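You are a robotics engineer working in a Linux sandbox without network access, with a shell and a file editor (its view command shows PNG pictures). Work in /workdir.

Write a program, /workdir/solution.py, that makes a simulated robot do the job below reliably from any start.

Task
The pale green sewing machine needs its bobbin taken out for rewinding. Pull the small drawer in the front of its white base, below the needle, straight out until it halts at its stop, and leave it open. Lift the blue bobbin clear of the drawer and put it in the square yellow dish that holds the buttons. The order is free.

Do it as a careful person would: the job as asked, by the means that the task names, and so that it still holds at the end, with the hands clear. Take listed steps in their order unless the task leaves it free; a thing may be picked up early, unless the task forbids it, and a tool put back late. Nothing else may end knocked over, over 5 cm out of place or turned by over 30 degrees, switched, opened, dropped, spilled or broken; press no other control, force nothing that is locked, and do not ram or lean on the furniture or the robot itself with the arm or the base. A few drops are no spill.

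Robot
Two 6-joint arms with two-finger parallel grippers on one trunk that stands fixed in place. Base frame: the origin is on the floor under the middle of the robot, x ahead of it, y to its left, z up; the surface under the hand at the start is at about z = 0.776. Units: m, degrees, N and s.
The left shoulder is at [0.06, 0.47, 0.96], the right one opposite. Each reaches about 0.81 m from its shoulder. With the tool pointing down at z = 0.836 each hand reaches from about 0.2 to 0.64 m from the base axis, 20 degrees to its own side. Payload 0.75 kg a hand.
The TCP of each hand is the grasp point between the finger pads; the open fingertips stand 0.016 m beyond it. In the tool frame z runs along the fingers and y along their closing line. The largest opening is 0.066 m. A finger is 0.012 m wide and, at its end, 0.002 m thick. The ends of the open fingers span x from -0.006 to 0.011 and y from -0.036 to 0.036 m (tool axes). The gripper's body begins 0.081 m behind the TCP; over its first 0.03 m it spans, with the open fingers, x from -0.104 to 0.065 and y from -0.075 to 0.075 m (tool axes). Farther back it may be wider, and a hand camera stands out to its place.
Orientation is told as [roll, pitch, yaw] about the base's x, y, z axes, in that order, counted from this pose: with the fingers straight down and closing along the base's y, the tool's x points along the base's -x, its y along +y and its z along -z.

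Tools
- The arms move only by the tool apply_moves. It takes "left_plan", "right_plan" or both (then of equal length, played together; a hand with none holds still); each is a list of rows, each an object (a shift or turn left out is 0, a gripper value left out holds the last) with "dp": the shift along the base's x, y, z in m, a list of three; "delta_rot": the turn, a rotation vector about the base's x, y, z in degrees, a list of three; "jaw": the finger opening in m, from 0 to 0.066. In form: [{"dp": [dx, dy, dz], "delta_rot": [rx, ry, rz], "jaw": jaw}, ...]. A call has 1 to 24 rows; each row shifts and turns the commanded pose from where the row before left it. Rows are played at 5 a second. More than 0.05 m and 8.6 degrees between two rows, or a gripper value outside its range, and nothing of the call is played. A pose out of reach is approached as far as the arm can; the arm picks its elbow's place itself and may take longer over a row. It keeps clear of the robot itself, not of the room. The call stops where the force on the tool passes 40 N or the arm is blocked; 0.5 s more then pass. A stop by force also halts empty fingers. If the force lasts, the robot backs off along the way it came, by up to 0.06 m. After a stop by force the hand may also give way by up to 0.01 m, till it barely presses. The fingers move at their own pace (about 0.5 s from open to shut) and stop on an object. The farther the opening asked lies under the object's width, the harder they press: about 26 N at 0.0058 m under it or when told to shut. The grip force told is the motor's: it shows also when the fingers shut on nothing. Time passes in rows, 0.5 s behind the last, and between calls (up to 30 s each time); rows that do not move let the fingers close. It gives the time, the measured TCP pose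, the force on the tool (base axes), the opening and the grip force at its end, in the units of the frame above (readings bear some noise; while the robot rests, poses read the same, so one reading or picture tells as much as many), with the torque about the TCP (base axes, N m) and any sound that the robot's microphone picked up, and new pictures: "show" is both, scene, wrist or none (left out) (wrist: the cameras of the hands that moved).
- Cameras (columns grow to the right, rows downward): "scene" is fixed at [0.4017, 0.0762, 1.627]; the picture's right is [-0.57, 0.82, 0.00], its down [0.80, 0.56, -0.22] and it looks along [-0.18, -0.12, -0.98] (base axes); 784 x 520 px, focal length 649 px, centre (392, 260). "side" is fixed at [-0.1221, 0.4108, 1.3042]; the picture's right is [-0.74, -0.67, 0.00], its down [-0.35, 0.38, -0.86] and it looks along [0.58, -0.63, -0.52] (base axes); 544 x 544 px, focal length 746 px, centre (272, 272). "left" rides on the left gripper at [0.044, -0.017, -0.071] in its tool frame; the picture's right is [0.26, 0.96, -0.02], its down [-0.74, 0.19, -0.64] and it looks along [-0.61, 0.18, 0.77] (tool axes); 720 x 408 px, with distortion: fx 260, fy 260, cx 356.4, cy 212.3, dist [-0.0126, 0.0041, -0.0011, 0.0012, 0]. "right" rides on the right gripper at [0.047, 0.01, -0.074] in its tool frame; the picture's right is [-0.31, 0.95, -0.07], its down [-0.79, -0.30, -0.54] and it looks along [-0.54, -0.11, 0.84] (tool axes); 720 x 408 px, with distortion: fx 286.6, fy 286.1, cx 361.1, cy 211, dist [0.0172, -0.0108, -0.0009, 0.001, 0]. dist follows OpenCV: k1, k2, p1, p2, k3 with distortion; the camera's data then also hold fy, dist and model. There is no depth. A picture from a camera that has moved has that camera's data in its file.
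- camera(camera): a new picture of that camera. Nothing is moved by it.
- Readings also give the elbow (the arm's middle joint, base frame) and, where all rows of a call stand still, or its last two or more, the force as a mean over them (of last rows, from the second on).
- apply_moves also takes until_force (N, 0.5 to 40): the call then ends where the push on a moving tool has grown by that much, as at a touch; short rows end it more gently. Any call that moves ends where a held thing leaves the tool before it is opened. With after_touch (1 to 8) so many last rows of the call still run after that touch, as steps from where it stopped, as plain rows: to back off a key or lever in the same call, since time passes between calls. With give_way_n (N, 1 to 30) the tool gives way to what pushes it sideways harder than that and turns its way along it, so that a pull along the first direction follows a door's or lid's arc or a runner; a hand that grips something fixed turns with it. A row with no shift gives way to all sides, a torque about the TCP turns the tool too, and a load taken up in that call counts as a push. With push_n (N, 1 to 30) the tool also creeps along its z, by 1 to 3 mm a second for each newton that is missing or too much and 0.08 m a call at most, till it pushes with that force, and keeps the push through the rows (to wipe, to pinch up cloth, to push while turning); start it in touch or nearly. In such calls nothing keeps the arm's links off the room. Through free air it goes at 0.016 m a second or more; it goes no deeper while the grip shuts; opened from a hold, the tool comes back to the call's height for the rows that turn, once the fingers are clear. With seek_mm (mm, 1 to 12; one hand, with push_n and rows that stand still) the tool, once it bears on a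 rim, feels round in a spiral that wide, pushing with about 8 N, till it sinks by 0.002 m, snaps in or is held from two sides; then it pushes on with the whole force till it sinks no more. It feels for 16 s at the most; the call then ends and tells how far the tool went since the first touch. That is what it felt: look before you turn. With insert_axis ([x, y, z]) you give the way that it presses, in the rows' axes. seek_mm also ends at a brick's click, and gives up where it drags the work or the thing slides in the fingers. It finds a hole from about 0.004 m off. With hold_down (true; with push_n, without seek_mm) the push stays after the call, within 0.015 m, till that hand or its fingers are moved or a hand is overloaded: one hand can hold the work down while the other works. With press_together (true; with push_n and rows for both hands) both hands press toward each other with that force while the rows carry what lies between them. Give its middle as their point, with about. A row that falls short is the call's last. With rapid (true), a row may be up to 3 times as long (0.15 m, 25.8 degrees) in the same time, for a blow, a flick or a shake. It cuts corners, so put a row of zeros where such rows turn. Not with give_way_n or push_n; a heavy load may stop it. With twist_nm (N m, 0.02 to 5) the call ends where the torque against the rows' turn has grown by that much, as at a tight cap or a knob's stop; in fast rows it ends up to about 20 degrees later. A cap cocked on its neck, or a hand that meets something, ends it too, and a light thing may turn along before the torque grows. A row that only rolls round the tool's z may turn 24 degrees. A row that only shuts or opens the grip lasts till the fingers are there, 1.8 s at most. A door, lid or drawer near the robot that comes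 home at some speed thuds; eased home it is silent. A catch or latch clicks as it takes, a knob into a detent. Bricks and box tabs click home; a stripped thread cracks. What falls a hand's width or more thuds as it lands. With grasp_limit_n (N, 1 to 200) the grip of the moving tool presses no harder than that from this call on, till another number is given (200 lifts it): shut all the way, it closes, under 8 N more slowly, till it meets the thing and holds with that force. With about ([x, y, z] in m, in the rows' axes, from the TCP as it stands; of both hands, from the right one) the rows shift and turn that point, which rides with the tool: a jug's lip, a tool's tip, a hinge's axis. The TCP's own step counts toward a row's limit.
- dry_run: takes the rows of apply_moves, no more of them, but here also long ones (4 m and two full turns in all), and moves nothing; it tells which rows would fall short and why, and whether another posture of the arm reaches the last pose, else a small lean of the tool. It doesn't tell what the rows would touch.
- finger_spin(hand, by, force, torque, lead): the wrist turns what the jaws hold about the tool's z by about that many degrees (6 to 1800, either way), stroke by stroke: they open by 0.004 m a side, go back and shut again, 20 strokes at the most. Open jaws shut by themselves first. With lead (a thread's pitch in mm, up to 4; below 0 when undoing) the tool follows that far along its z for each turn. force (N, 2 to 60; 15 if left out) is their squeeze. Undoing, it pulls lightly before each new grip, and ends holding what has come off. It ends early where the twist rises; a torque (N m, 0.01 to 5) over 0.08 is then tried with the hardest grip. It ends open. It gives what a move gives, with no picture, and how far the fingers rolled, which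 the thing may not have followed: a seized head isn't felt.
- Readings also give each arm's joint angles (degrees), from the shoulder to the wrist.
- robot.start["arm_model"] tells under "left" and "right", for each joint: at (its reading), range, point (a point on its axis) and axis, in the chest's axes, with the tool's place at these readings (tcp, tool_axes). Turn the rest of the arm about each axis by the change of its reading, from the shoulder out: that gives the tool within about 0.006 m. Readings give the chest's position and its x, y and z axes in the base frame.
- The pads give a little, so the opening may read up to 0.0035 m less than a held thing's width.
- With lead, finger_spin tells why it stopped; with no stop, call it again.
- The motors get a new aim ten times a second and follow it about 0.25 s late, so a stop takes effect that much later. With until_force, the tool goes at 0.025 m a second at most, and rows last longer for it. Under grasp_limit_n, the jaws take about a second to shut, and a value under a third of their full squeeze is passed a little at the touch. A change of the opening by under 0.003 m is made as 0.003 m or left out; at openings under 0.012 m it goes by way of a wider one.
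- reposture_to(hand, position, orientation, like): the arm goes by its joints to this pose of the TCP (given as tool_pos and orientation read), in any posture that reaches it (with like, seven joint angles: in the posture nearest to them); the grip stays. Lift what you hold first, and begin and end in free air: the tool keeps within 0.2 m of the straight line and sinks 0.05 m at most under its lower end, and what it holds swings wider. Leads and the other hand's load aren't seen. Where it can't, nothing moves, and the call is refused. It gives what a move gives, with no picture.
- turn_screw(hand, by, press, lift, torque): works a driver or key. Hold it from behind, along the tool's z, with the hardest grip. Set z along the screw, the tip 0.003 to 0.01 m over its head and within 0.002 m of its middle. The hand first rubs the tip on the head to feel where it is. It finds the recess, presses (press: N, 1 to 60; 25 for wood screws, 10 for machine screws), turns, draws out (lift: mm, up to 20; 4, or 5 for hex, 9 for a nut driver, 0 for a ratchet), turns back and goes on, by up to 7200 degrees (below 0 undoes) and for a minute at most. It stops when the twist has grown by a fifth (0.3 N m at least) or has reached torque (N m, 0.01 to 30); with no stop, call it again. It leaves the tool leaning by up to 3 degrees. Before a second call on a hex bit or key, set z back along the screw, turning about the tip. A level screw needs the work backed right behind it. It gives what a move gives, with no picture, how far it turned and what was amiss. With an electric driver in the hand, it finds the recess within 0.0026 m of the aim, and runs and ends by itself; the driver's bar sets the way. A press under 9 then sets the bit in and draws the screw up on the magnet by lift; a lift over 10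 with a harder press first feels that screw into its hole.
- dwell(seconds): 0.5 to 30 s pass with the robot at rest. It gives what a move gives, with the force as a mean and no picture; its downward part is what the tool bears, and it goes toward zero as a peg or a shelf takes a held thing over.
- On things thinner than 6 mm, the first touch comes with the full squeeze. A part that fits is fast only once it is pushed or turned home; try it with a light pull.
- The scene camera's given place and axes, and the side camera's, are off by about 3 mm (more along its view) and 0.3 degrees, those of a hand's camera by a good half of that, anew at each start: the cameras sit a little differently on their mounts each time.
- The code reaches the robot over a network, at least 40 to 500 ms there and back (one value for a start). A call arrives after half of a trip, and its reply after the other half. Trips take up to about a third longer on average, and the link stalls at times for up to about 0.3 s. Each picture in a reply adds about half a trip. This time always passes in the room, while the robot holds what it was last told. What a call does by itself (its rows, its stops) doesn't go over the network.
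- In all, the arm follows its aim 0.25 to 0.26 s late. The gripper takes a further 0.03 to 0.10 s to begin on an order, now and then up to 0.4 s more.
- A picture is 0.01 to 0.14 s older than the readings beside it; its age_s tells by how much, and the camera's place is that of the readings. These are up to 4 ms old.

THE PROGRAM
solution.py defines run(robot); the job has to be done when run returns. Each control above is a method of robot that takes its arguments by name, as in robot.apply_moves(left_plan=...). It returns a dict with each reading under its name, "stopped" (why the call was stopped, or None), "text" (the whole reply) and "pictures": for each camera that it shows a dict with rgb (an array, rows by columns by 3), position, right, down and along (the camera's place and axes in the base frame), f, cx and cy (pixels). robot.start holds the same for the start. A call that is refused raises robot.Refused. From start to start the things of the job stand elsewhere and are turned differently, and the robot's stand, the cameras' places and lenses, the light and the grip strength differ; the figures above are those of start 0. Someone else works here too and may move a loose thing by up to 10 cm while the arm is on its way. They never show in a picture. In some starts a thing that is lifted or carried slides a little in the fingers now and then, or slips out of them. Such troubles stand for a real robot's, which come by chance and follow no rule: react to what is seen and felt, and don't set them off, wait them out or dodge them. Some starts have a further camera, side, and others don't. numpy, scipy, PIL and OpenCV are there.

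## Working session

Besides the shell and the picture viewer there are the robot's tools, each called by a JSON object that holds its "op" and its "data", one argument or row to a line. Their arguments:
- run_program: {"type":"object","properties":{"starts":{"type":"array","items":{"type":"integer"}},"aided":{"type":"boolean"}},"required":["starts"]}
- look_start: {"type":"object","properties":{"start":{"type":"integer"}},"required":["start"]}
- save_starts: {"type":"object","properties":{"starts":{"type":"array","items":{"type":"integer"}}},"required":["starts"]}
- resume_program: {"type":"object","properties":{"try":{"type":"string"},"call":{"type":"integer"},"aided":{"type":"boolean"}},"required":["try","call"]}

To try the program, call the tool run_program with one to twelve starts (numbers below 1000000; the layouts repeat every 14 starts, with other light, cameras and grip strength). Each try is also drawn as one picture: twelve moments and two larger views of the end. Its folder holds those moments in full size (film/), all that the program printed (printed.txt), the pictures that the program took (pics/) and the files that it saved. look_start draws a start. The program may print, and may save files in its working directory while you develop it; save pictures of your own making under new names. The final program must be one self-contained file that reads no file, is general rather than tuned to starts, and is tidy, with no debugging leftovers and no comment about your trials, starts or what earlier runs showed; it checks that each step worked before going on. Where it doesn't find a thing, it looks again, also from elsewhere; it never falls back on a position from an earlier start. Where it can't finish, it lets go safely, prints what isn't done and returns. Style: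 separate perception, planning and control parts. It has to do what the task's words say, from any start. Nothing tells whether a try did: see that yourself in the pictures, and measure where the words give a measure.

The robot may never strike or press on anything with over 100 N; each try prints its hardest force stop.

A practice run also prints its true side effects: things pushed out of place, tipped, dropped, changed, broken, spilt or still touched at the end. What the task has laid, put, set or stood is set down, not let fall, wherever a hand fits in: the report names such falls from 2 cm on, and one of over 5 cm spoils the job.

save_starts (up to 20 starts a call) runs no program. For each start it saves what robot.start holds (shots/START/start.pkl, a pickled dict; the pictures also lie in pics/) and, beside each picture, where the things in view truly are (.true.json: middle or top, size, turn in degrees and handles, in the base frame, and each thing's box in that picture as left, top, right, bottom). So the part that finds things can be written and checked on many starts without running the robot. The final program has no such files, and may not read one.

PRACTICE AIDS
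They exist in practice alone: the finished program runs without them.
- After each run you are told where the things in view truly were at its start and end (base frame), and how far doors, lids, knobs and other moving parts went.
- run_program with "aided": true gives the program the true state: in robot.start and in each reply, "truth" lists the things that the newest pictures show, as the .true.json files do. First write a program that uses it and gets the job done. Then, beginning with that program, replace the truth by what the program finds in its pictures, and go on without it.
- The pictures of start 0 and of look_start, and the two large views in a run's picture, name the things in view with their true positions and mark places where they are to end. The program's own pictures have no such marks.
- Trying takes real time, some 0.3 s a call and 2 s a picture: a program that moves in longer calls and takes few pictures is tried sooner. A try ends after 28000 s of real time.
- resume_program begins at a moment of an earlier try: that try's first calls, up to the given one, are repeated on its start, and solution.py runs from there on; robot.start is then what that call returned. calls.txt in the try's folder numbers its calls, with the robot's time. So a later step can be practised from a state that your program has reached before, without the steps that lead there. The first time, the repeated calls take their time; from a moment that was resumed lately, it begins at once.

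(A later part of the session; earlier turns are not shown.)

```bash
cd /workdir; cat dev/src/20_machine.py dev/src/30_dish.py
```

```text
# --------------------------------------------------------------------------------------
# Perception: the machine and its drawer
# --------------------------------------------------------------------------------------

def line_edge(eye, a, b, outward, channel, part, rounding=0.0, pitch=0.014):
    """A straight edge sampled about evenly as seen from the eye; a rounded one by its axis."""
    along = unit(b - a)
    dense = np.linspace(a, b, 400)
    seen_length = np.cumsum(np.linalg.norm(np.diff(unit(dense - eye), axis=0), axis=1))
    count = max(int(seen_length[-1] / pitch), 1)
    points = dense[np.searchsorted(seen_length, (np.arange(count) + 0.5) / count * seen_length[-1])]
    across = unit(np.cross(along, a - eye))
    across = across * np.sign(across @ outward)
    return Edge(points + rounding * across, along, across, channel, part)


def box_silhouette(eye, box, rounding, channel, part, pitch):
    core = box + np.array([[rounding], [-rounding]])
    edges = []
    for axis, i, j in ((0, 1, 2), (1, 2, 0), (2, 0, 1)):
        for end_i, end_j in itertools.product((0, 1), repeat=2):
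            a, outward = core[0].copy(), np.zeros(3)
            a[i], a[j] = core[end_i, i], core[end_j, j]
            outward[i], outward[j] = 2 * end_i - 1, 2 * end_j - 1
            facing = (eye - a) * outward > rounding
            if facing[i] != facing[j]:
                b = a.copy()
                b[axis] = core[1, axis]
                edges.append(line_edge(eye, a, b, outward, channel, part, rounding, pitch))
    return edges


def handle_silhouette(eye, box):
    """Both sides of the bent wire that fills the box."""
    radius = (box[1, 2] - box[0, 2]) / 2
    corner = np.array([box[0, 0] + radius, box[1, 1] - radius, box[:, 2].mean()])
    bend = corner + HANDLE_BEND * (circle(16)[4:9] + [1, -1, 0])
    half = np.vstack([np.linspace([box[1, 0], *corner[1:]], bend[0], 8)[2:-1], bend,
                      np.linspace(bend[-1], corner * [1, 0, 1], 7)[1:-1]])
    wire = np.vstack([half, half[::-1] * [1, -1, 1]])
    along = unit(np.gradient(wire, axis=0))
    across = unit(np.cross(along, wire - eye))
    return [Edge(wire + side * radius * across, along, side * across, paleness, "handle")
            for side in (-1, 1)]


def unhidden(eye, edges, boxes, margin, against_table=False):
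    """The edges without the points behind a box, and if asked also those in front of one."""
    boxes = [box + np.array([[-margin], [margin]]) for box in boxes]
    depth = 3.0 if against_table else 1.0
    return [edge.only(~hidden(eye, eye + depth * (edge.points - eye), boxes)) for edge in edges]


def machine_outline(eye, extension, pitch=0.014):
    """The edges of the base and of the drawer that can be seen from the eye."""
    plate, handle, tray = (drawn(box, extension) for box in (PLATE, HANDLE, TRAY))
    margin = 0.012 * np.linalg.norm(eye)
    edges = unhidden(eye, box_silhouette(eye, BASE, BASE_ROUNDING, paleness, "base", pitch * 1.5),
                     [COLUMN, BEAM, HEAD, *FITTINGS, plate, handle, tray], margin)
    edges += unhidden(eye, box_silhouette(eye, plate, PLATE_ROUNDING, greenness, "plate", pitch),
                      [handle, BASE + [[2 * margin], [0]], HEAD], margin)
    if -eye[0] > 0.3 * eye[2]:
        lintel = line_edge(eye, MOUTH[1] * [1, -0.9, 1], MOUTH[1] * [1, 0.9, 1], -UP, lightness,
                           "base", pitch=pitch)
        edges += unhidden(eye, [lintel], [plate], 0.8 * margin)
    if np.linalg.norm(eye) < 0.3:
        rims = [line_edge(eye, np.array([tray[0, 0], y, tray[1, 2]]),
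                          np.array([tray[1, 0], y, tray[1, 2]]), np.array([0, y, 0]), greyness,
                          "tray", pitch=pitch) for y in tray[:, 1]]
        edges += unhidden(eye, rims + handle_silhouette(eye, handle), [BASE, plate], margin,
                          against_table=True)
    return Outline(edges)


class MachineSearch:
    """Scores placings of the pale machine on the wooden table in one view."""

    def __init__(self, view):
        def filled(box, *counts):
            return grid(*(np.linspace(low + 12 * MM, high - 12 * MM, count)
                          for low, high, count in zip(*box, counts)))
        self.view = view
        self.white = grid(mm(10, 28), np.arange(-320, 81, 26) * MM, mm(55))
        self.green = np.vstack([filled(COLUMN, 2, 2, 4), filled(BEAM, 2, 7, 2)])
        self.rest = np.vstack([filled(BASE, 3, 7, 2), grid(mm(-25), mm(-15, -5, 5, 15), mm(24))])
        self.table = np.vstack([grid(mm(-18, -50), np.arange(-350, 111, 20) * MM, [0]),
                                grid(np.arange(0, 191, 20) * MM, mm(-354, 104, 130), [0]),
                                grid(mm(215), np.arange(-350, 111, 40) * MM, [0])])
        coloured = np.maximum(ramp(warmth(view.rgb), 0.3, 0.42), ramp(warmth(view.rgb), -0.25, -0.4))
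        pale = (1 - coloured) * ramp(view.rgb.mean(-1), 70, 120)
        green = np.clip(log_ratio(view.rgb, 1, 0), -0.2, 0.2)
        self.maps = cv2.GaussianBlur(
            (np.dstack([pale, coloured, pale * green]) * view.free[..., None]).astype(np.float32),
            (0, 0), 2)

    def score(self, frames):
        def read(points):
            placed = points @ frames[:, :3, :3].transpose(0, 2, 1) + frames[:, None, :3, 3]
            return self.view.lookup(self.maps, self.view.project(placed)).sum(1).T
        eye = apply(inverse(frames[len(frames) // 2]), self.view.eye)
        white, green = read(self.white), read(self.green)
        body = white + green + read(self.rest)
        table = read(self.table[~hidden(eye, self.table, MACHINE)])
        tint = green[2] / (green[0] + 1) - white[2] / (white[0] + 1)
        return (body[0] - 3 * body[1] + table[1] - 2 * table[0]
                + 2 * ramp(tint, 0, 0.08) * np.minimum(white[0], green[0]))


def locate_machine(views):
    """The machine's frame from views whose poses are in the base frame, or None."""
    searches = [MachineSearch(view) for view in views]

    def frame_of(x):
        return pose(x[:3], turn(UP * x[3]))

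    def best_near(centre, offsets):
        candidates = centre + offsets
        frames = np.tile(np.eye(4), (len(candidates), 1, 1))
        frames[:, :3, 3] = candidates[:, :3]
        frames[:, :3, :3] = Rotation.from_rotvec(candidates[:, 3:] * UP).as_matrix()
        score = sum(search.score(frames) for search in searches)
        return score.max(), candidates[score.argmax()]

    def fit_edges(view, guess):
        outline = machine_outline(apply(inverse(frame_of(guess)), view.eye), 0.0, pitch=0.005)
        step, on_edge, _ = outline.fit(
            view, lambda x: view.project(apply(frame_of(guess + x), outline.points)), np.zeros(4),
            np.r_[mm(20, 20, 6), 4 * DEG], (24, 18, 13, 9, 6, 4, 3, 3),
            inverse(frame_of(guess)) @ view.frame)
        return guess + step, on_edge.sum()

    steps = mm(-50, -25, 0, 25, 50)
    coarse = grid(steps, steps, [0], np.arange(-32, 33, 8) * DEG)
    fine = grid(np.arange(-18, 19, 6) * MM, np.arange(-30, 31, 6) * MM, [0],
                np.arange(-6, 7, 2) * DEG)
    cells = grid(np.arange(0.3, 0.7, 0.125), np.arange(-0.625, 0.88, 0.125), [TABLE_HEIGHT], [0])
    rough = sorted((best_near(cell, coarse) for cell in cells), key=lambda r: -r[0])[:4]
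    score, guess = max((best_near(x, fine) for _, x in rough), key=lambda r: r[0])
    fits, counts = zip(*(fit_edges(view, guess) for view in views))
    if score < 50 or max(counts) < 25:
        return None
    return frame_of(np.average(fits, 0, np.square(counts)))


def register(view, extensions, spread):
    """Fits a hand camera's pose and the drawer's extension to the machine in the view.

    spread holds how far the camera's place, its turn and the nearest of the extensions may
    be off. Corrects the view's pose and gives the extension, or None if the drawer isn't seen.
    """
    spreads = np.repeat(spread, (3, 3, 1))
    expected = view.frame
    radius = 2.2 * view.focal[0] * np.hypot(spread[1], spread[0] / np.linalg.norm(view.eye))
    shifts = grid(*[np.arange(-(radius // 4), radius // 4 + 1) * 4] * 2)

    def rough_steps(extension):
        outline = machine_outline(expected[:3, 3], extension)
        pixels, normals = view.project(outline.points, expected), outline.normals(view, expected)
        score = np.where(outline.part == "plate", 2, 1) @ outline.support(
            view, pixels[:, None] + shifts, normals, 4)
        for _ in range(3):
            shift = shifts[score.argmax()]
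            score[np.linalg.norm(shifts - shift, axis=1) < 14] = 0
            yield np.r_[0, 0, 0, expected[:3, :3] @ [shift[1], -shift[0], 0] / view.focal[0], 0]

    def fit(extension, step):
        for reaches in ((16, 11, 7, 5), (4, 2.5, 2.5)):
            camera = nudged(expected, step)
            outline = machine_outline(camera[:3, 3], extension + step[6])
            sliding = outline.part != "base"
            points = outline.points - np.outer(sliding, OUTWARD * step[6])
            step, on_edge, shown = outline.fit(
                view, lambda x: view.project(points + np.outer(sliding, OUTWARD * x[6]),
                                             nudged(expected, x)),
                step, spreads / 2, reaches, camera)
        share = min(on_edge.sum() / max(shown.sum(), 60),
                    on_edge[sliding].sum() / max(shown[sliding].sum(), 40))
        return share * on_edge.sum(), share, step, extension + step[6]

    _, share, step, extension = max((fit(e, step) for e in extensions for step in rough_steps(e)),
                                    key=lambda result: result[0])
    view.quality = share
    if share < 0.55:
        return None
    view.frame = nudged(expected, step)
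    return extension


# --------------------------------------------------------------------------------------
# Perception: the dish
# --------------------------------------------------------------------------------------

@dataclass
class Dish:
    frame: np.ndarray
    side: float
    certainty: float = 0.0
    free_spot: np.ndarray = None

    @property
    def middle(self):
        return self.frame[:3, 3]

    @property
    def outside(self):
        return np.array([[-self.side / 2] * 2 + [0], [self.side / 2] * 2 + [DISH_HEIGHT]])

    @property
    def inside(self):
        return self.outside + [[DISH_WALL, DISH_WALL, DISH_FLOOR], [-DISH_WALL, -DISH_WALL, 0]]

    def holds(self, points):
        return np.abs(apply(inverse(self.frame), points)[..., :2]).max(-1) < self.side / 2


def spot_dish(view):
    """The square patch of the table that is yellowest against its surroundings."""
    cell = 4 * MM
    xs, ys = (np.arange(low, high, cell) for low, high in WORK_AREA.T)
    places = grid(xs, ys, [DISH_HEIGHT * 0.6]).reshape(len(xs), len(ys), 3)
    colours, shown = view.colours(places)
    shown = np.float32(shown & ~hidden(view.eye, places, MACHINE))
    yellow = np.float32(np.maximum(yellowness(colours), 0) * shown)
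    offsets = grid(*[np.arange(-28, 29) * cell] * 2, [0]).reshape(57, 57, 3)

    def band_mean(yaw, inner, outer):
        distance = np.abs(offsets @ turn(UP * yaw)).max(-1)
        band = np.float32((distance > inner) & (distance < outer))
        share = cv2.filter2D(shown, -1, band / band.sum())
        return cv2.filter2D(yellow, -1, band / band.sum()) / (share + 0.01), share

    spots = []
    for yaw in np.arange(0, 90, 10) * DEG:
        within, seen = band_mean(yaw, 0.3 * DISH_SIDE, 0.47 * DISH_SIDE)
        around, seen_around = band_mean(yaw, 0.54 * DISH_SIDE, 0.68 * DISH_SIDE)
        contrast = (within - 1.2 * around) * ramp(np.minimum(seen, seen_around), 0.1, 0.5)
        middle = places.reshape(-1, 3)[contrast.argmax()] * [1, 1, 0]
        spots.append(Dish(pose(middle, turn(UP * yaw)), DISH_SIDE, contrast.max()))
    return max(spots, key=lambda dish: dish.certainty)


def fit_dish(view, dish):
    """Fits the dish's place, turn and size to its outline; certainty is the share found."""
    edges = []
    for outward in circle(4) @ dish.frame[:3, :3].T:
        along = np.cross(UP, outward)
        foot = dish.middle + dish.side * (outward / 2 + np.outer(np.linspace(-0.38, 0.38, 25), along))
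        shows_wall = outward @ (view.eye - foot[0]) > 0
        edges.append(Edge(foot + UP * (0 if shows_wall else DISH_HEIGHT), along, outward, yellowness))
    outline = Outline(edges)
    local = apply(inverse(dish.frame), outline.points)

    def frame_of(x):
        return nudged(dish.frame, np.r_[x[:2], 0, 0, 0, x[2]])

    x, on_edge, _ = outline.fit(
        view, lambda x: view.project(apply(frame_of(x), local * [1 + x[3], 1 + x[3], 1])),
        np.zeros(4), np.r_[mm(8, 8), 6 * DEG, 0.02], (18, 12, 8, 6, 4), tolerance=2.5)
    return Dish(frame_of(x), dish.side * (1 + x[3]), on_edge.mean())


def find_dish(view):
    """The yellow dish with things in it, with the roomiest place on its floor, or None."""
    rough = spot_dish(view)
    if rough.certainty < 0.08:
        return None
    dish = fit_dish(view, rough)
    steps = np.arange(-38, 39) * MM
    local = grid(steps, steps, [DISH_FLOOR + BUTTON_HEIGHT / 2]).reshape(len(steps), -1, 3)
    colours, shown = view.colours(apply(dish.frame, local))
    if dish.certainty < 0.45 or shown.mean() < 0.3:
        return None
    yellow = yellowness(colours)
    taken = shown & (yellow < 0.3 * np.median(yellow[shown]))
    if not 0.02 < taken[shown].mean() < 0.6:
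        return None
    room = np.minimum(cv2.distanceTransform(np.uint8(~taken), cv2.DIST_L2, 5) * MM, 24 * MM)
    merit = room - 0.4 * np.linalg.norm(local[..., :2], axis=-1) - ramp(np.abs(local).max(-1), 0.025, 1)
    dish.free_spot = apply(dish.frame, np.r_[local.reshape(-1, 3)[merit.argmax(), :2], DISH_FLOOR])
    return dish
```

```bash
cd /workdir; cat dev/src/40_bobbin.py dev/src/50_kin.py
```

```text
# --------------------------------------------------------------------------------------
# Perception: the scene as a whole, and the bobbin in it
# --------------------------------------------------------------------------------------

@dataclass
class Scene:
    """What is known of the workplace; frame is the machine's in the robot's base frame."""
    frame: np.ndarray
    extension: float = 0.0
    dish: Dish = None

    def in_tray(self, points):
        low, high = drawn(TRAY, self.extension)[:, :2]
        return ((points[..., :2] > low) & (points[..., :2] < np.minimum(high, [0, 1]))).all(-1)

    def in_dish(self, points):
        return self.dish.holds(points) if self.dish else np.zeros(points.shape[:-1], bool)

    def floor(self, points):
        """The height of what a thing at these places rests on."""
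        on_base = box_distance(points[..., :2], BASE[:, :2]) < 0
        return np.select([self.in_tray(points), on_base, self.in_dish(points)],
                         [TRAY_INSIDE[0, 2], BASE[1, 2], DISH_FLOOR], 0.0)

    def screens(self):
        """The boxes that block a view."""
        return MACHINE + [drawn(PLATE, self.extension)]


@dataclass
class Bobbin:
    middle: np.ndarray
    axis: np.ndarray
    certainty: float = 0.0

    @property
    def upright(self):
        return self.axis[2] > 0.5


def masked_mean(values, mask):
    """Means over the last axis, which fade where the mask leaves less than half of it."""
    return (values * mask).mean(-1) / np.maximum(mask.mean(-1), 0.5)


def bobbin_likeness(view, scene, middles, axes, needs_thread):
    """How much each placing looks like a bobbin: a bored grey flange beside blue thread."""
    sight = unit(view.eye - middles)
    facing = (sight * axes).sum(1)
    axes = axes * np.where(facing < 0, -1, 1)[:, None]
    sideways = unit(np.cross(axes, sight))
    frames = np.stack([np.cross(sideways, axes), sideways, axes], 1)
    pixels_per_metre = view.focal[0] / np.linalg.norm(view.eye - middles, axis=1)

    def read(local):
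        points = middles[:, None] + local @ frames
        colours, shown = view.colours(points)
        return colours, shown & ~hidden(view.eye, points, scene.screens())

    face = UP * BOBBIN_HEIGHT / 2
    bore, bore_shown = read(circle(5) * 1.3 * MM + face)
    collar, collar_shown = read(circle(8) * 4.2 * MM + face)
    flange, flange_shown = read(circle(12) * 7.8 * MM + face)
    ring = circle(16)[[-3, -2, -1, 0, 1, 2, 3]] * 9.2 * MM
    thread, thread_shown = read(np.vstack([ring + face * share for share in (-0.6, 0, 0.5)]))
    beside, beside_shown = read(np.vstack([circle(12) * 13 * MM + face * 1.5, ring * 1.3 - face * 1.7,
                                           circle(4)[[1, 3]] * 13 * MM]))

    depth = lightness(collar) - lightness(bore).mean(1, keepdims=True)
    depth = np.where(collar_shown, depth, 2).min(1) * bore_shown.all(1) * (collar_shown.mean(1) > 0.6)
    grey = masked_mean(ramp(np.abs(warmth(flange)), 0.5, 0.3), flange_shown)
    blue = masked_mean(ramp(blueness(thread), 0.15, 0.5), thread_shown)
    stray = masked_mean(ramp(blueness(beside), 0.25, 0.5), beside_shown)
    face_weight = ramp(np.abs(facing) * pixels_per_metre * 2 * BOBBIN_RADIUS, 3, 14)
    thread_width = np.sqrt(1 - facing ** 2 + 1e-9) * pixels_per_metre * BOBBIN_HEIGHT
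    thread_weight = 1.0 if needs_thread else 0.6 * ramp(thread_width, 4, 12)
    bored = grey * (0.15 + 0.85 * np.tanh(np.maximum(depth, 0) / 0.3))
    return (1 - face_weight * (1 - bored)) * (1 - thread_weight * (1 - blue)) - 1.5 * stray


def centred_on_bore(view, bobbin):
    """The standing bobbin, moved to the middle of the dark spot on its flange."""
    offsets = grid(*[np.arange(-4.5, 4.6, 0.5) * MM] * 2, [BOBBIN_HEIGHT / 2])
    radius = np.linalg.norm(offsets[:, :2], axis=1)
    offsets, collar = offsets[radius < 4.6 * MM], radius[radius < 4.6 * MM] > 3.8 * MM
    middle = bobbin.middle
    for _ in range(3):
        light = lightness(view.colours(middle + offsets)[0])
        weight = np.maximum(0.6 * np.median(light[collar]) + 0.4 * light.min() - light, 1e-9)
        middle = middle + np.average(offsets, 0, weight) * [1, 1, 0]
    return Bobbin(middle, UP, bobbin.certainty)


def find_bobbin_near(view, scene, place, radius, needs_thread=True):
    """The likeliest bobbin, standing or lying, within the radius of a place, or None."""
    def best(centre, offsets, axes):
        middles = np.repeat(centre * [1, 1, 0] + grid(offsets, offsets, [0]), len(axes), 0)
        axes = np.tile(axes, (len(offsets) ** 2, 1))
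        middles[:, 2] = scene.floor(middles) + np.where(axes[:, 2], BOBBIN_HEIGHT / 2, BOBBIN_RADIUS)
        likeness = bobbin_likeness(view, scene, middles, axes, needs_thread or not axes[0, 2])
        return Bobbin(middles[likeness.argmax()], axes[likeness.argmax()], likeness.max())

    fine = np.arange(-1.5, 1.6, 0.25) * MM
    standing = best(place, np.arange(-radius, radius, 1.2 * MM), UP[None])
    standing = centred_on_bore(view, best(standing.middle, fine, UP[None]))
    lying = best(place, np.arange(-radius, radius, 2.5 * MM), circle(16)[:8])
    lying = best(lying.middle, fine[::2], [turn(UP * a * DEG) @ lying.axis for a in range(-15, 16, 5)])
    found = standing if standing.certainty > 0.85 * lying.certainty else lying
    return found if found.certainty > 0.35 else None


def search_bobbin(view, scene):
    """The likeliest bobbin at any blue patch of its size in the view, or None."""
    blue = np.uint8((blueness(view.rgb) > 0.35) & (view.free > 0.99))
    _, _, stats, centres = cv2.connectedComponentsWithStats(blue)
    found = []
    for area, centre in zip(stats[1:, cv2.CC_STAT_AREA], centres[1:]):
        for floor in (0.0, TRAY_INSIDE[0, 2], BASE[1, 2]):
            place = view.on_level(centre, floor + BOBBIN_HEIGHT / 2)
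            size = np.sqrt(area) * np.linalg.norm(view.eye - place) / view.focal[0]
            if (box_distance(place[:2], WORK_AREA) < 0 and abs(scene.floor(place) - floor) < 5 * MM
                    and 4 * MM < size < 24 * MM):
                found.append(find_bobbin_near(view, scene, place, 14 * MM))
    return surest(found)


# --------------------------------------------------------------------------------------
# Planning
# --------------------------------------------------------------------------------------

class Kinematics:
    """One arm in the base frame: waist, shoulder, elbow and a wrist of three crossing axes."""

    JOINTS = [0, 1, 3, 4, 5, 6]

    def __init__(self, start, hand):
        model = start["arm_model"][hand]
        chest = pose(start["chest position"], np.array(start["chest axes"], float).T)
        self.home = np.radians(model["at"])[self.JOINTS]
        self.limits = np.radians(model["range"])[self.JOINTS]
        self.pivots = apply(chest, np.array(model["point"])[self.JOINTS])
        self.axes = unit(np.array(model["axis"])[self.JOINTS] @ chest[:3, :3].T)
        axes = Rotation.from_matrix(np.array(model["tool_axes"]).T).as_matrix()
        self.tool = chest @ pose(model["tcp"], axes)
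        self.shoulder, elbow, self.wrist = self.pivots[[1, 2, 4]]
        self.upper, self.lower = (np.linalg.norm(elbow - end) for end in (self.shoulder, self.wrist))
        self.wrist_in_tool = apply(inverse(self.tool), self.wrist)

    def links(self, joints):
        """How each link has moved from its home pose."""
        moves = [np.eye(4)]
        for axis, pivot, angle in zip(self.axes, self.pivots, joints - self.home):
            rotation = turn(axis * angle)
            moves.append(moves[-1] @ pose(pivot - rotation @ pivot, rotation))
        return moves[1:]

    def forward(self, joints):
        return self.links(joints)[-1] @ self.tool

    def _triangle(self, wrist):
        """Heading, rise of the upper arm, angle inside the elbow, and share of the full reach."""
        arm = wrist - self.shoulder
        stretch = np.linalg.norm(arm, axis=-1) / (self.upper + self.lower)
        length = np.clip(stretch, 0.1, 0.9999) * (self.upper + self.lower)
        rise = np.arctan2(arm[..., 2], np.hypot(arm[..., 0], arm[..., 1])) + np.arccos(
            (self.upper ** 2 + length ** 2 - self.lower ** 2) / (2 * self.upper * length))
        bend = np.arccos((self.upper ** 2 + self.lower ** 2 - length ** 2)
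                         / (2 * self.upper * self.lower))
        return np.stack([np.arctan2(arm[..., 1], arm[..., 0]), rise, bend], -1), stretch

    def solve(self, tools):
        """Joint angles for an array of tool poses, and the share of the full reach they take."""
        rotations = tools[:, :3, :3]
        angles, stretch = self._triangle(tools[:, :3, 3] + rotations @ self.wrist_in_tool)
        raising = np.cross(self.wrist - self.shoulder, UP)
        signs = np.sign([self.axes[0] @ UP, self.axes[1] @ raising, self.axes[2] @ raising])
        change = (angles - self._triangle(self.wrist)[0]) * signs
        waist, shoulder, elbow = (Rotation.from_rotvec(change[:, i:i + 1] * self.axes[i])
                                  for i in range(3))
        roll, bend, spin = self.axes[3:]
        bent = turn(bend * self.home[4])
        basis = np.array([roll, bend, np.cross(roll, bend)])
        rest = (waist * shoulder * elbow).inv().as_matrix() @ rotations @ self.tool[:3, :3].T @ bent
        wrist = Rotation.from_matrix(basis @ rest @ basis.T).as_euler("XYX")
        wrist = wrist * [1, 1, np.sign(spin @ bent @ roll)] + self.home[3:] * [1, 0, 1]
        return np.c_[self.home[:3] + change, (wrist + np.pi) % (2 * np.pi) - np.pi], stretch

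    def within_limits(self, joints, margin):
        return ((joints > self.limits[:, 0] + margin) & (joints < self.limits[:, 1] - margin)).all(-1)


class Bearing:
    """Relates a hand's pose as its motors read it to its true pose in the machine frame."""

    def __init__(self, kinematics, machine):
        self.machine = machine
        self.wrist = pose(kinematics.wrist_in_tool)
        self.error = np.zeros(6)

    def true(self, read):
        return inverse(self.machine) @ nudged(read @ self.wrist, self.error) @ inverse(self.wrist)

    def read(self, true):
        """The readings that belong to one true pose or an array of them."""
        wrists = self.machine @ true @ self.wrist
        wrists[..., :3, 3] -= self.error[:3]
        wrists[..., :3, :3] = turn(-self.error[3:]) @ wrists[..., :3, :3]
        return wrists @ inverse(self.wrist)

    def fix(self, true, read):
        self.error = difference(self.machine @ true @ self.wrist, read @ self.wrist)


def attitudes(headings, pitches, rolls):
    """Tool rotations for all combinations of the angles, given in degrees, and the angles.

    At zero the fingers point down and close along y. A positive pitch swings them about
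    their closing line, away from the camera; a roll tips the closing line itself.
    """
    angles = grid(headings, pitches, rolls).astype(float)
    rotations = Rotation.from_euler("ZXY", angles[:, [0, 2, 1]] * [1, 1, -1], degrees=True)
    return rotations.as_matrix() @ POINTING_DOWN, angles.T


def placed(rotations, tool_point, place):
    """Tool poses with these rotations that bring a point of the tool to a place."""
    tools = np.tile(np.eye(4), (len(rotations), 1, 1))
    tools[:, :3, :3] = rotations
    tools[:, :3, 3] = place - rotations @ tool_point
    return tools


def raised(tools, height):
    return pose(UP * height) @ tools


def carried(tools, cloud):
    """Where a cloud of tool points lies for each of the tool poses."""
    return cloud @ tools[:, :3, :3].transpose(0, 2, 1) + tools[:, None, :3, 3]


def turn_angles(tools, tool):
    """How far each of the poses is turned against another."""
    trace = np.einsum("nij,ij->n", tools[:, :3, :3], tool[:3, :3])
    return np.arccos(np.clip((trace - 1) / 2, -1, 1))


def finger_ends(jaw):
    return np.vstack([finger_points(side, jaw, 0, *grid([0, 1], [0, 1]).T) for side in (-1, 1)])


def finger_cloud(jaw):
    rim = np.array([(0, 0), (1, 0), (0, 0.5), (1, 0.5), (0, 1), (0.33, 1), (0.67, 1), (1, 1)])
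    back = np.r_[np.arange(0, 15, 1.5), np.arange(15, 50, 2.5), 55, 62][:, None] * MM
    return np.vstack([points.reshape(-1, 3) for side in (-1, 1) for points in
                      (finger_points(side, jaw, back, *rim.T), finger_knuckle(side, jaw))])


def body_cloud(mount):
    blocks = HAND_BLOCKS + [mount[:3, 3] + mm((-8, -12, -22), (22, 12, 8))]
    clouds = [grid(*(np.linspace(low, high, int((high - low) / 0.026) + 2) for low, high in block.T))
              for block in blocks]
    return np.vstack([cloud[box_distance(cloud, block) > -1e-6]
                      for cloud, block in zip(clouds, blocks)])


def gap_to(boxes, tools, cloud):
    """For each tool pose, the least distance (up to 3 cm) from the tool's cloud to the boxes."""
    points = carried(tools, cloud).astype(np.float32)
    gap = np.full(len(tools), 30 * MM)
    low, high = points.min(1), points.max(1)
    for box in boxes:
        near = np.maximum(box[0] - high, low - box[1]).max(1) < gap
        if near.any():
            gap[near] = np.minimum(gap[near], box_distance(points[near], np.float32(box)).min(1))
    return gap


def walls(outside, inside):
    """The four walls of an open box."""
    boxes = []
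    for axis, end in itertools.product((0, 1), repeat=2):
        boxes.append(outside.copy())
        boxes[-1][1 - end, axis] = inside[end, axis]
    return boxes
```

```bash
cd /workdir; cat dev/src/60_plan.py dev/src/70_arm.py
```

```text
@dataclass
class Grip:
    """A tool pose at which to shut the fingers, from which opening, and on what width."""
    tool: np.ndarray
    jaw: float
    width: float
    merit: float


class Planner:
    """Chooses poses and ways for one hand that it can reach without touching anything.

    Merits are counted like millimetres of clearance.
    """

    def __init__(self, kinematics, bearing, mount, scene):
        self.kinematics, self.bearing, self.mount, self.scene = kinematics, bearing, mount, scene
        self.body = body_cloud(mount)

    def strain(self, tools):
        """Zero for poses that the arm takes with ease, infinite for those it can't take."""
        joints, stretch = self.kinematics.solve(self.bearing.read(tools))
        able = (stretch < 0.98) & self.kinematics.within_limits(joints, 8 * DEG)
        cost = 5 * ramp(stretch, 0.9, 0.98) ** 2 + 5 * ramp(joints[:, 4], 30 * DEG, 12 * DEG)
        return np.where(able & (joints[:, 4] > 12 * DEG), cost, np.inf)

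    def gap(self, tools, cloud, handle=True):
        """The clearance between a cloud of tool points and what stands on the table."""
        drawer = [PLATE] + walls(TRAY, TRAY_INSIDE) + [HANDLE] * handle
        gap = gap_to(MACHINE + FITTINGS + [drawn(box, self.scene.extension) for box in drawer],
                     tools, cloud)
        dish = self.scene.dish
        if dish:
            gap = np.minimum(gap, gap_to(walls(dish.outside, dish.inside),
                                         inverse(dish.frame) @ tools, cloud))
        return gap

    def body_gap(self, tools):
        return np.min([self.gap(tools, self.body), carried(tools, self.body)[..., 2].min(1),
                       gap_to([TRUNK], self.bearing.read(tools), self.body) - 10 * MM], 0)

    def unseen(self, eyes, points):
        """For each eye, the share of the points that the machine hides from it."""
        return hidden(eyes[:, None], points, self.scene.screens()).mean(1)

    def choose(self, tools, merit, offsets, finger_merit):
        """The best of the poses, and its merit; the hand must also fit at the offsets from it."""
        merit = merit - np.max([self.strain(pose(offset) @ tools) for offset in offsets], 0)
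        order = np.argsort(-merit)[:min(np.isfinite(merit).sum(), 1200)]
        if not len(order):
            return None, -np.inf
        tools, merit = tools[order], merit[order]
        room = np.min([self.body_gap(pose(offset) @ tools) for offset in offsets], 0)
        merit = np.where(room > 5 * MM, merit - 6 * ramp(room, 15 * MM, 5 * MM), -np.inf)
        merit = merit + finger_merit(tools)
        return (tools[merit.argmax()] if np.isfinite(merit.max()) else None), merit.max()

    def handle_grip(self, by_its_bar):
        """A grip across the handle's two legs, or a firmer one with a finger behind its bar."""
        handle = drawn(HANDLE, self.scene.extension)
        if by_its_bar:
            width, jaw = 5 * MM, 17 * MM
            rotations, (_, pitch, roll) = attitudes([-90, 90], range(-50, 51, 5), range(-24, 25, 3))
            tools = placed(rotations, PAD, [handle[0, 0] + width / 2, 0, 23 * MM])
            merit = -0.03 * np.abs(pitch) - 0.1 * np.abs(roll)
        else:
            width, jaw = 2 * handle[1, 1], 62 * MM
            rotations, (_, pitch, roll) = attitudes([0], range(20, 56, 5), range(-15, 16, 3))
            tools = placed(rotations, TIP - mm(5, 0, 0), [handle[1, 0] - 6 * MM, 0, 20 * MM])
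            merit = -0.1 * np.abs(pitch - 30) - 0.4 * np.abs(roll)
        pulled = OUTWARD * (DRAWER_TRAVEL - self.scene.extension + 15 * MM)
        tool, merit = self.choose(
            tools, merit, [UP * 0, UP * 20 * MM, pulled],
            lambda some: np.minimum(self.gap(some, finger_cloud(jaw), handle=False) / MM - 5, 0))
        return Grip(tool, jaw, width, merit)

    def bobbin_grip(self, bobbin):
        """The grip that leaves the open fingers most room and from which the dish is in reach.

        Next to a wall of the tray the fingers may first get no deeper than that wall's rim.
        """
        top = 2 * bobbin.middle[2] - self.scene.floor(bobbin.middle)
        in_tray = self.scene.in_tray(bobbin.middle)
        if bobbin.upright:
            ways = [(np.arange(-180, 180, 7.5), 2 * BOBBIN_RADIUS)]
            depths = [(6 * MM, 0), (1.5 * MM, -3)][:1 + in_tray]
        else:
            along = np.degrees(np.arctan2(bobbin.axis[1], bobbin.axis[0]))
            headings = grid([along, along + 180], [-10, 0, 10]).sum(1)
            ways = [(headings, 2 * BOBBIN_RADIUS), (headings + 90, BOBBIN_HEIGHT)]
            depths = [(13 * MM, 0), (9.5 * MM, -3)]
        grips = []
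        for (headings, width), (depth, merit) in itertools.product(ways, depths):
            rotations, (_, pitch, roll) = attitudes(headings, range(-45, 46, 5), range(-15, 16, 5))
            jaw = width + 8 * MM
            fingers = finger_cloud(jaw)
            tools = placed(rotations, PAD, bobbin.middle)
            ends = carried(tools, finger_ends(jaw)).reshape(-1, 2, 4, 3)
            tools[:, 2, 3] += top - depth - ends[..., 2].min(2).max(1)
            astride = ramp(np.abs(ends[..., 1]).min(2).max(1), 22 * MM, TRAY[1, 1]) * in_tray
            eyes = (raised(tools, 25 * MM) @ self.mount)[:, :3, 3]
            blind = self.unseen(eyes, bobbin.middle + circle(4) * 6 * MM + UP * 5 * MM)
            merit = merit - (pitch / 30) ** 2 - (roll / 8) ** 2 - 6 * astride - 8 * blind
            tool, merit = self.choose(
                tools, merit - self.dish_strain(rotations), [UP * -4 * MM, UP * 40 * MM],
                lambda some: np.interp(self.gap(some, fingers) / MM, [-1.2, 0, 2, 6], [-16, -7, -3, 0]))
            if tool is not None:
                jaw += np.clip(self.gap(tool[None], fingers)[0] - 2.5 * MM, -2 * MM, 8 * MM)
                tool = raised(tool, min(depth - 6 * MM, 0))
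            grips.append(Grip(tool, jaw, width, merit))
        return max(grips, key=lambda grip: grip.merit)

    def seat(self, grip, bobbin):
        """The shift that takes the loosely enclosed bobbin to where the fingers can go deep."""
        lowest = apply(grip.tool, finger_ends(grip.width))[:, 2].min()
        spare = max(lowest - self.scene.floor(bobbin.middle) - 1.5 * MM, 0)
        aside, down = grid(np.arange(-8, 9) * MM, np.linspace(0, spare, 4)).T
        shifts = np.outer(aside, unit(grip.tool[:3, 1] * [1, 1, 0])) - np.outer(down, UP)
        gap = self.gap(np.array([shifted(grip.tool, shift) for shift in shifts]),
                       finger_cloud(grip.width + CAGE_PLAY))
        return shifts[np.argmax(4 * np.minimum(gap, 1.5 * MM) + down - 0.3 * np.abs(aside))]

    def dish_strain(self, rotations):
        """A cost for grips whose lean would not do for reaching the dish."""
        if not self.scene.dish:
            return 0.0
        lean = np.arccos(np.clip(-rotations[:, 2, 2], -1, 1)) + 16 * DEG
        arm = apply(self.scene.frame, self.scene.dish.middle + UP * 50 * MM) - self.kinematics.shoulder
        hand = np.linalg.norm(PAD - self.kinematics.wrist_in_tool)
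        reach = np.hypot(np.hypot(*arm[:2]) - hand * np.sin(lean), arm[2] + hand * np.cos(lean))
        return np.maximum(reach / (self.kinematics.upper + self.kinematics.lower) - 0.9, 0) * 100

    def release_pose(self, tool, held, place):
        """The pose that sets the held bobbin (given in the tool frame) on a place, or None."""
        spin, lean_x, lean_y = grid(np.arange(-180, 180, 10), *[[-24, -12, 0, 12, 24]] * 2).T
        turns = Rotation.from_euler("zxy", np.c_[spin, lean_x, lean_y], degrees=True).as_matrix()
        rotations = turns @ tool[:3, :3]
        upright = np.abs(rotations @ held.axis)[:, 2]
        depth = upright * BOBBIN_HEIGHT / 2 + np.sqrt(1.000001 - upright ** 2) * BOBBIN_RADIUS
        tools = placed(rotations, held.middle, place + np.outer(depth, UP))
        fingers = finger_cloud(30 * MM)
        merit = -np.abs(spin) / 40 - np.hypot(lean_x, lean_y) / 3
        merit[carried(tools, finger_ends(20 * MM))[..., 2].min(1) < place[2] - 2 * MM] = -np.inf
        return self.choose(tools, merit, [UP * 0, UP * 45 * MM],
                           lambda some: np.minimum(self.gap(some, fingers) / MM - 8, 0))[0]

    def viewpoint(self, tool, points, distance, earlier=()):
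        """A pose from which the camera sees the points, away from earlier eyes; or None."""
        rotations, _ = attitudes(range(-180, 180, 15), range(-50, 51, 10), range(-30, 31, 15))
        sight = unit(TIP - mm(8, 0, 0) - self.mount[:3, 3])
        tools = placed(rotations, self.mount[:3, 3] + distance * sight, points.mean(0))
        eyes = (tools @ self.mount)[:, :3, 3]
        slant = np.arccos(np.clip(-(rotations @ sight)[:, 2], -1, 1))
        merit = (-np.abs(slant - 25 * DEG) / (8 * DEG) - 20 * self.unseen(eyes, points)
                 - 2 * turn_angles(tools, tool))
        for eye in earlier:
            merit -= 8 * ramp(np.linalg.norm(eyes - eye, axis=1), 0.5 * distance, 0)
        merit[(tools @ np.r_[TIP, 1])[:, 2] < 60 * MM] = -np.inf
        return self.choose(
            tools, merit, [UP * 0],
            lambda some: np.where(self.gap(some, finger_cloud(JAW_OPEN)) > 14 * MM, 0, -np.inf))[0]

    def line(self, start, goal, shares):
        """Poses along a straight line, turning as the joints would."""
        ends = self.kinematics.solve(self.bearing.read(np.array([start, goal])))[0]
        tools = np.array([self.bearing.true(self.kinematics.forward(ends[0] + s * (ends[1] - ends[0])))
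                          for s in shares])
        return placed(tools[:, :3, :3], PAD, np.outer(1 - shares, apply(start, PAD))
                      + np.outer(shares, apply(goal, PAD)))

    def route(self, start, goal, fingers):
        """The corners of the shortest roomy way between two poses in free air, or None."""
        def room(tools):
            return np.minimum(self.gap(tools, fingers), self.body_gap(tools))

        needed = min(0.8 * room(np.array([start, goal])).min(), 12 * MM)
        detours = grid(mm(0, 15, -40, -90), [0], mm(0, 12, 30, 70, 130))
        halfway = self.line(start, goal, np.array([0.5]))[0]
        for detour in detours[np.argsort(np.linalg.norm(detours, axis=1))]:
            for corners in ([shifted(halfway, detour), goal], [shifted(goal, detour), goal],
                            [shifted(start, detour), goal],
                            [shifted(start, detour), shifted(goal, detour), goal]):
                tools = np.vstack([self.line(a, b, np.linspace(0.04, 1, 25))
                                   for a, b in zip([start] + corners, corners)])
                joints, stretch = self.kinematics.solve(self.bearing.read(tools))
                if (stretch.max() < 0.99 and self.kinematics.within_limits(joints, 3 * DEG).all()
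                        and np.abs(np.diff(joints, axis=0)).max() < 25 * DEG
                        and room(tools).min() >= needed):
                    return corners
        return None


# --------------------------------------------------------------------------------------
# Control
# --------------------------------------------------------------------------------------

class Arm:
    """Drives one arm by its motor readings, making up for the friction in its joints."""

    def __init__(self, robot, name):
        self.robot, self.name = robot, name
        self.kinematics = Kinematics(robot.start, name)
        # How far each joint's command must lead it to turn it down (row 0) or up (row 1).
        self.lead = np.radians([[-0.2, -2.4, -0.8, -0.2, -0.3, -0.2], [0.2, -0.2, 0, 0.2, 0.3, 0.2]])
        self.note(robot.start)
        self.command = self.tool

    def note(self, reply):
        angles = Rotation.from_euler("xyz", reply[self.name + "_orientation"], degrees=True)
        self.tool = pose(reply[self.name + "_tool_pos"], angles.as_matrix() @ POINTING_DOWN)
        self.joints = self.joints_for(self.tool)
        self.jaw = reply[self.name + "_gripper_width"]

    def joints_for(self, tool):
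        return self.kinematics.solve(tool[None])[0][0]

    def hulls(self):
        """Corner points of convex shapes that cover the arm and its hand, in the base frame."""
        cube = grid(*[[-1, 1]] * 3)
        links = self.kinematics.links(self.joints)
        shoulder, elbow, wrist = (apply(links[i], self.kinematics.pivots[i]) + cube * size
                                  for i, size in zip((1, 2, 4), mm(60, 50, 35)))
        blocks = [grid(*block.T) for block in HAND_BLOCKS] + hand_hulls(self.jaw)
        return [np.vstack([shoulder, elbow]), np.vstack([elbow, wrist])] + [
            apply(self.tool, (block[:, None] + cube * 6 * MM).reshape(-1, 3)) for block in blocks]

    def _call(self, control, **arguments):
        try:
            reply = control(**arguments)
        except self.robot.Refused as refusal:
            raise Trouble(f"a move was refused: {refusal}") from None
        self.note(reply)
        if reply["stopped"]:
            self.command = self.tool
            raise Stopped(reply["stopped"])

    def reposture(self, tool):
        """Goes by the joints to a pose, which is then exactly the robot's commanded one."""
        angles = Rotation.from_matrix(tool[:3, :3] @ POINTING_DOWN).as_euler("xyz", degrees=True)
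        self._call(self.robot.reposture_to, hand=self.name, position=tool[:3, 3].tolist(),
                   orientation=angles.tolist(),
                   like=np.insert(np.degrees(self.joints_for(tool)), 2, 0).tolist())
        self.command = tool

    def send(self, commands, jaw=None):
        """Plays commanded tool poses, one a row."""
        for first in range(0, len(commands), 24):
            batch = commands[first:first + 24]
            steps = [difference(to, start) for start, to in zip([self.command] + batch, batch)]
            grip = {} if jaw is None else {"jaw": float(np.clip(jaw, 0, JAW_OPEN))}
            self._call(self.robot.apply_moves, **{self.name + "_plan": [
                {"dp": step[:3].tolist(), "delta_rot": np.degrees(step[3:]).tolist(), **grip}
                for step in steps]})
            self.command = batch[-1]

    def follow(self, path, jaw=None, free=True):
        """Goes along joint angles, one set a row. In free air it learns the joints' friction."""
        start = self.joints
        lead = self.joints_for(self.command) - start
        path = np.vstack([start, path])
        commands = []
        for row, joints in enumerate(path):
            ahead = path[min(row + 2, len(path) - 1)] - path[max(row - 2, 0)]
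            wanted = np.where(ahead > 0, self.lead[1], self.lead[0])
            share = ramp(np.abs(ahead), 0.01 * DEG, 0.08 * DEG) * (0.8 if row == 0 else 1)
            lead = np.clip(lead + share * (wanted - lead), *self.lead)
            commands.append(self.kinematics.forward(joints + lead))
        self.send(commands + commands[-1:], jaw)
        if free:
            lag = self.joints_for(self.command) - self.joints
            slid = (self.joints - start) * np.sign(ahead) > 0.2 * DEG
            stuck = (path[-1] - self.joints) * np.sign(ahead) > 0.08 * DEG
            for joint in np.flatnonzero((np.abs(ahead) > 0.08 * DEG) & (slid | stuck)):
                side = int(ahead[joint] > 0)
                self.lead[side, joint] += 0.5 * np.clip(lag[joint] - self.lead[side, joint], -DEG, DEG)
            self.lead.sort(0)

    def urge(self, offset, rows=2):
        """Shifts the command alone, which presses the harder the less the hand can follow."""
        self.send([shifted(self.command, offset * min(row / (rows - 1), 1))
                   for row in range(1, rows + 1)])

    def slacken(self):
        """Stops pushing: brings each joint's command to the middle of its friction."""
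        self.send([self.kinematics.forward(self.joints + self.lead.mean(0))])

    def set_jaw(self, jaw):
        self.send([self.command] * 3, jaw)


class Hand:
    """One hand, steered in the machine frame with the help of its camera."""

    def __init__(self, arm, mount, scene):
        self.arm, self.mount, self.scene = arm, mount, scene
        self.bearing = Bearing(arm.kinematics, scene.frame)
        self.planner = Planner(arm.kinematics, self.bearing, mount, scene)
        self.last_fix = None

    @property
    def tool(self):
        return self.bearing.true(self.arm.tool)

    def picture(self):
        view = View(take_picture(self.arm.robot, self.arm.name), self.tool @ self.mount)
        for hull in hand_hulls(self.arm.jaw):
            view.mask_out(hull, self.mount)
        return view

    def take_bearings(self, view, drawer_moved=False):
        """Learns the hand's true pose and the drawer's extension, if the view shows the drawer."""
        shift, twist = 15 * MM, 4 * DEG
        if self.last_fix is not None:
            step = difference(self.tool, self.last_fix)
            doubt = min(0.2 + 2 * np.linalg.norm(step[:3]) + 0.3 * np.linalg.norm(step[3:]), 0.8)
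            shift, twist = doubt * shift, doubt * twist
        if drawer_moved:
            extension = register(view, np.linspace(0, DRAWER_TRAVEL, 7), (shift, twist, 4 * MM))
        else:
            extension = register(view, [self.scene.extension], (shift, twist, 1 * MM))
        if extension is None:
            return False
        self.scene.extension = max(extension, 0.0)
        self.bearing.fix(view.frame @ inverse(self.mount), self.arm.tool)
        self.last_fix = self.tool
        return True

    def miss(self, goal):
        """How far the finger pads are from where the goal pose has them."""
        return apply(self.tool, PAD) - apply(goal, PAD)

    def go(self, goal, pace=6 * MM, jaw=None, free=True):
        """Moves straight to a pose, by at most about pace a row, easing in at the end."""
        ends, stretch = self.arm.kinematics.solve(self.bearing.read(goal[None]))
        if stretch[0] > 0.995 or not self.arm.kinematics.within_limits(ends[0], DEG):
            raise Trouble("a pose is out of reach")
        rows = 2 + int(max(np.linalg.norm(self.miss(goal)) / pace,
                           np.linalg.norm(ends[0] - self.arm.joints) / (3.5 * DEG)))
        shares = np.sin(np.arange(1, rows + 1) / rows * np.pi / 2)
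        path = self.arm.kinematics.solve(self.bearing.read(self.planner.line(self.tool, goal, shares)))
        self.arm.follow(path[0], jaw, free)

    def settle(self, goal, tolerance=1.2 * MM):
        """Goes to a pose in free air and corrects until it is reached."""
        for _ in range(4):
            if np.linalg.norm(self.miss(goal) * [1, 1, 0.5]) < tolerance:
                return
            self.go(goal)

    def travel(self, goal, jaw=None, load=None):
        """Moves between places in free air, around whatever is in the way."""
        if goal is None:
            raise Trouble("no clear pose is in reach")
        clouds = [finger_cloud(opening) for opening in (self.arm.jaw, jaw) if opening is not None]
        corners = self.planner.route(self.tool, goal, np.vstack(clouds + [load] * (load is not None)))
        if corners is None:
            raise Trouble("no clear way was found")
        for corner in corners:
            self.go(corner, 15 * MM, jaw)
        if np.linalg.norm(self.miss(goal)) > 15 * MM:
            raise Trouble("the hand did not arrive")

    def rise(self, height):
        """Lifts the hand straight up until its fingertips are that high above the table."""
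        missing = height - apply(self.tool, finger_ends(self.arm.jaw))[:, 2].min()
        if missing > 2 * MM:
            self.go(raised(self.tool, missing), free=False)

    def feel_along(self, step, most, halts):
        """Urges the hand on, step by step, until it halts that often in a row; True if it did."""
        halted = 0
        for _ in range(most):
            before = self.tool
            self.arm.urge(step)
            halted = halted + 1 if self.miss(before) @ step < 0.35 * step @ step else 0
            if halted >= halts():
                return True
        return False


def take_picture(robot, camera):
    return robot.camera(camera=camera)["pictures"][camera]
```

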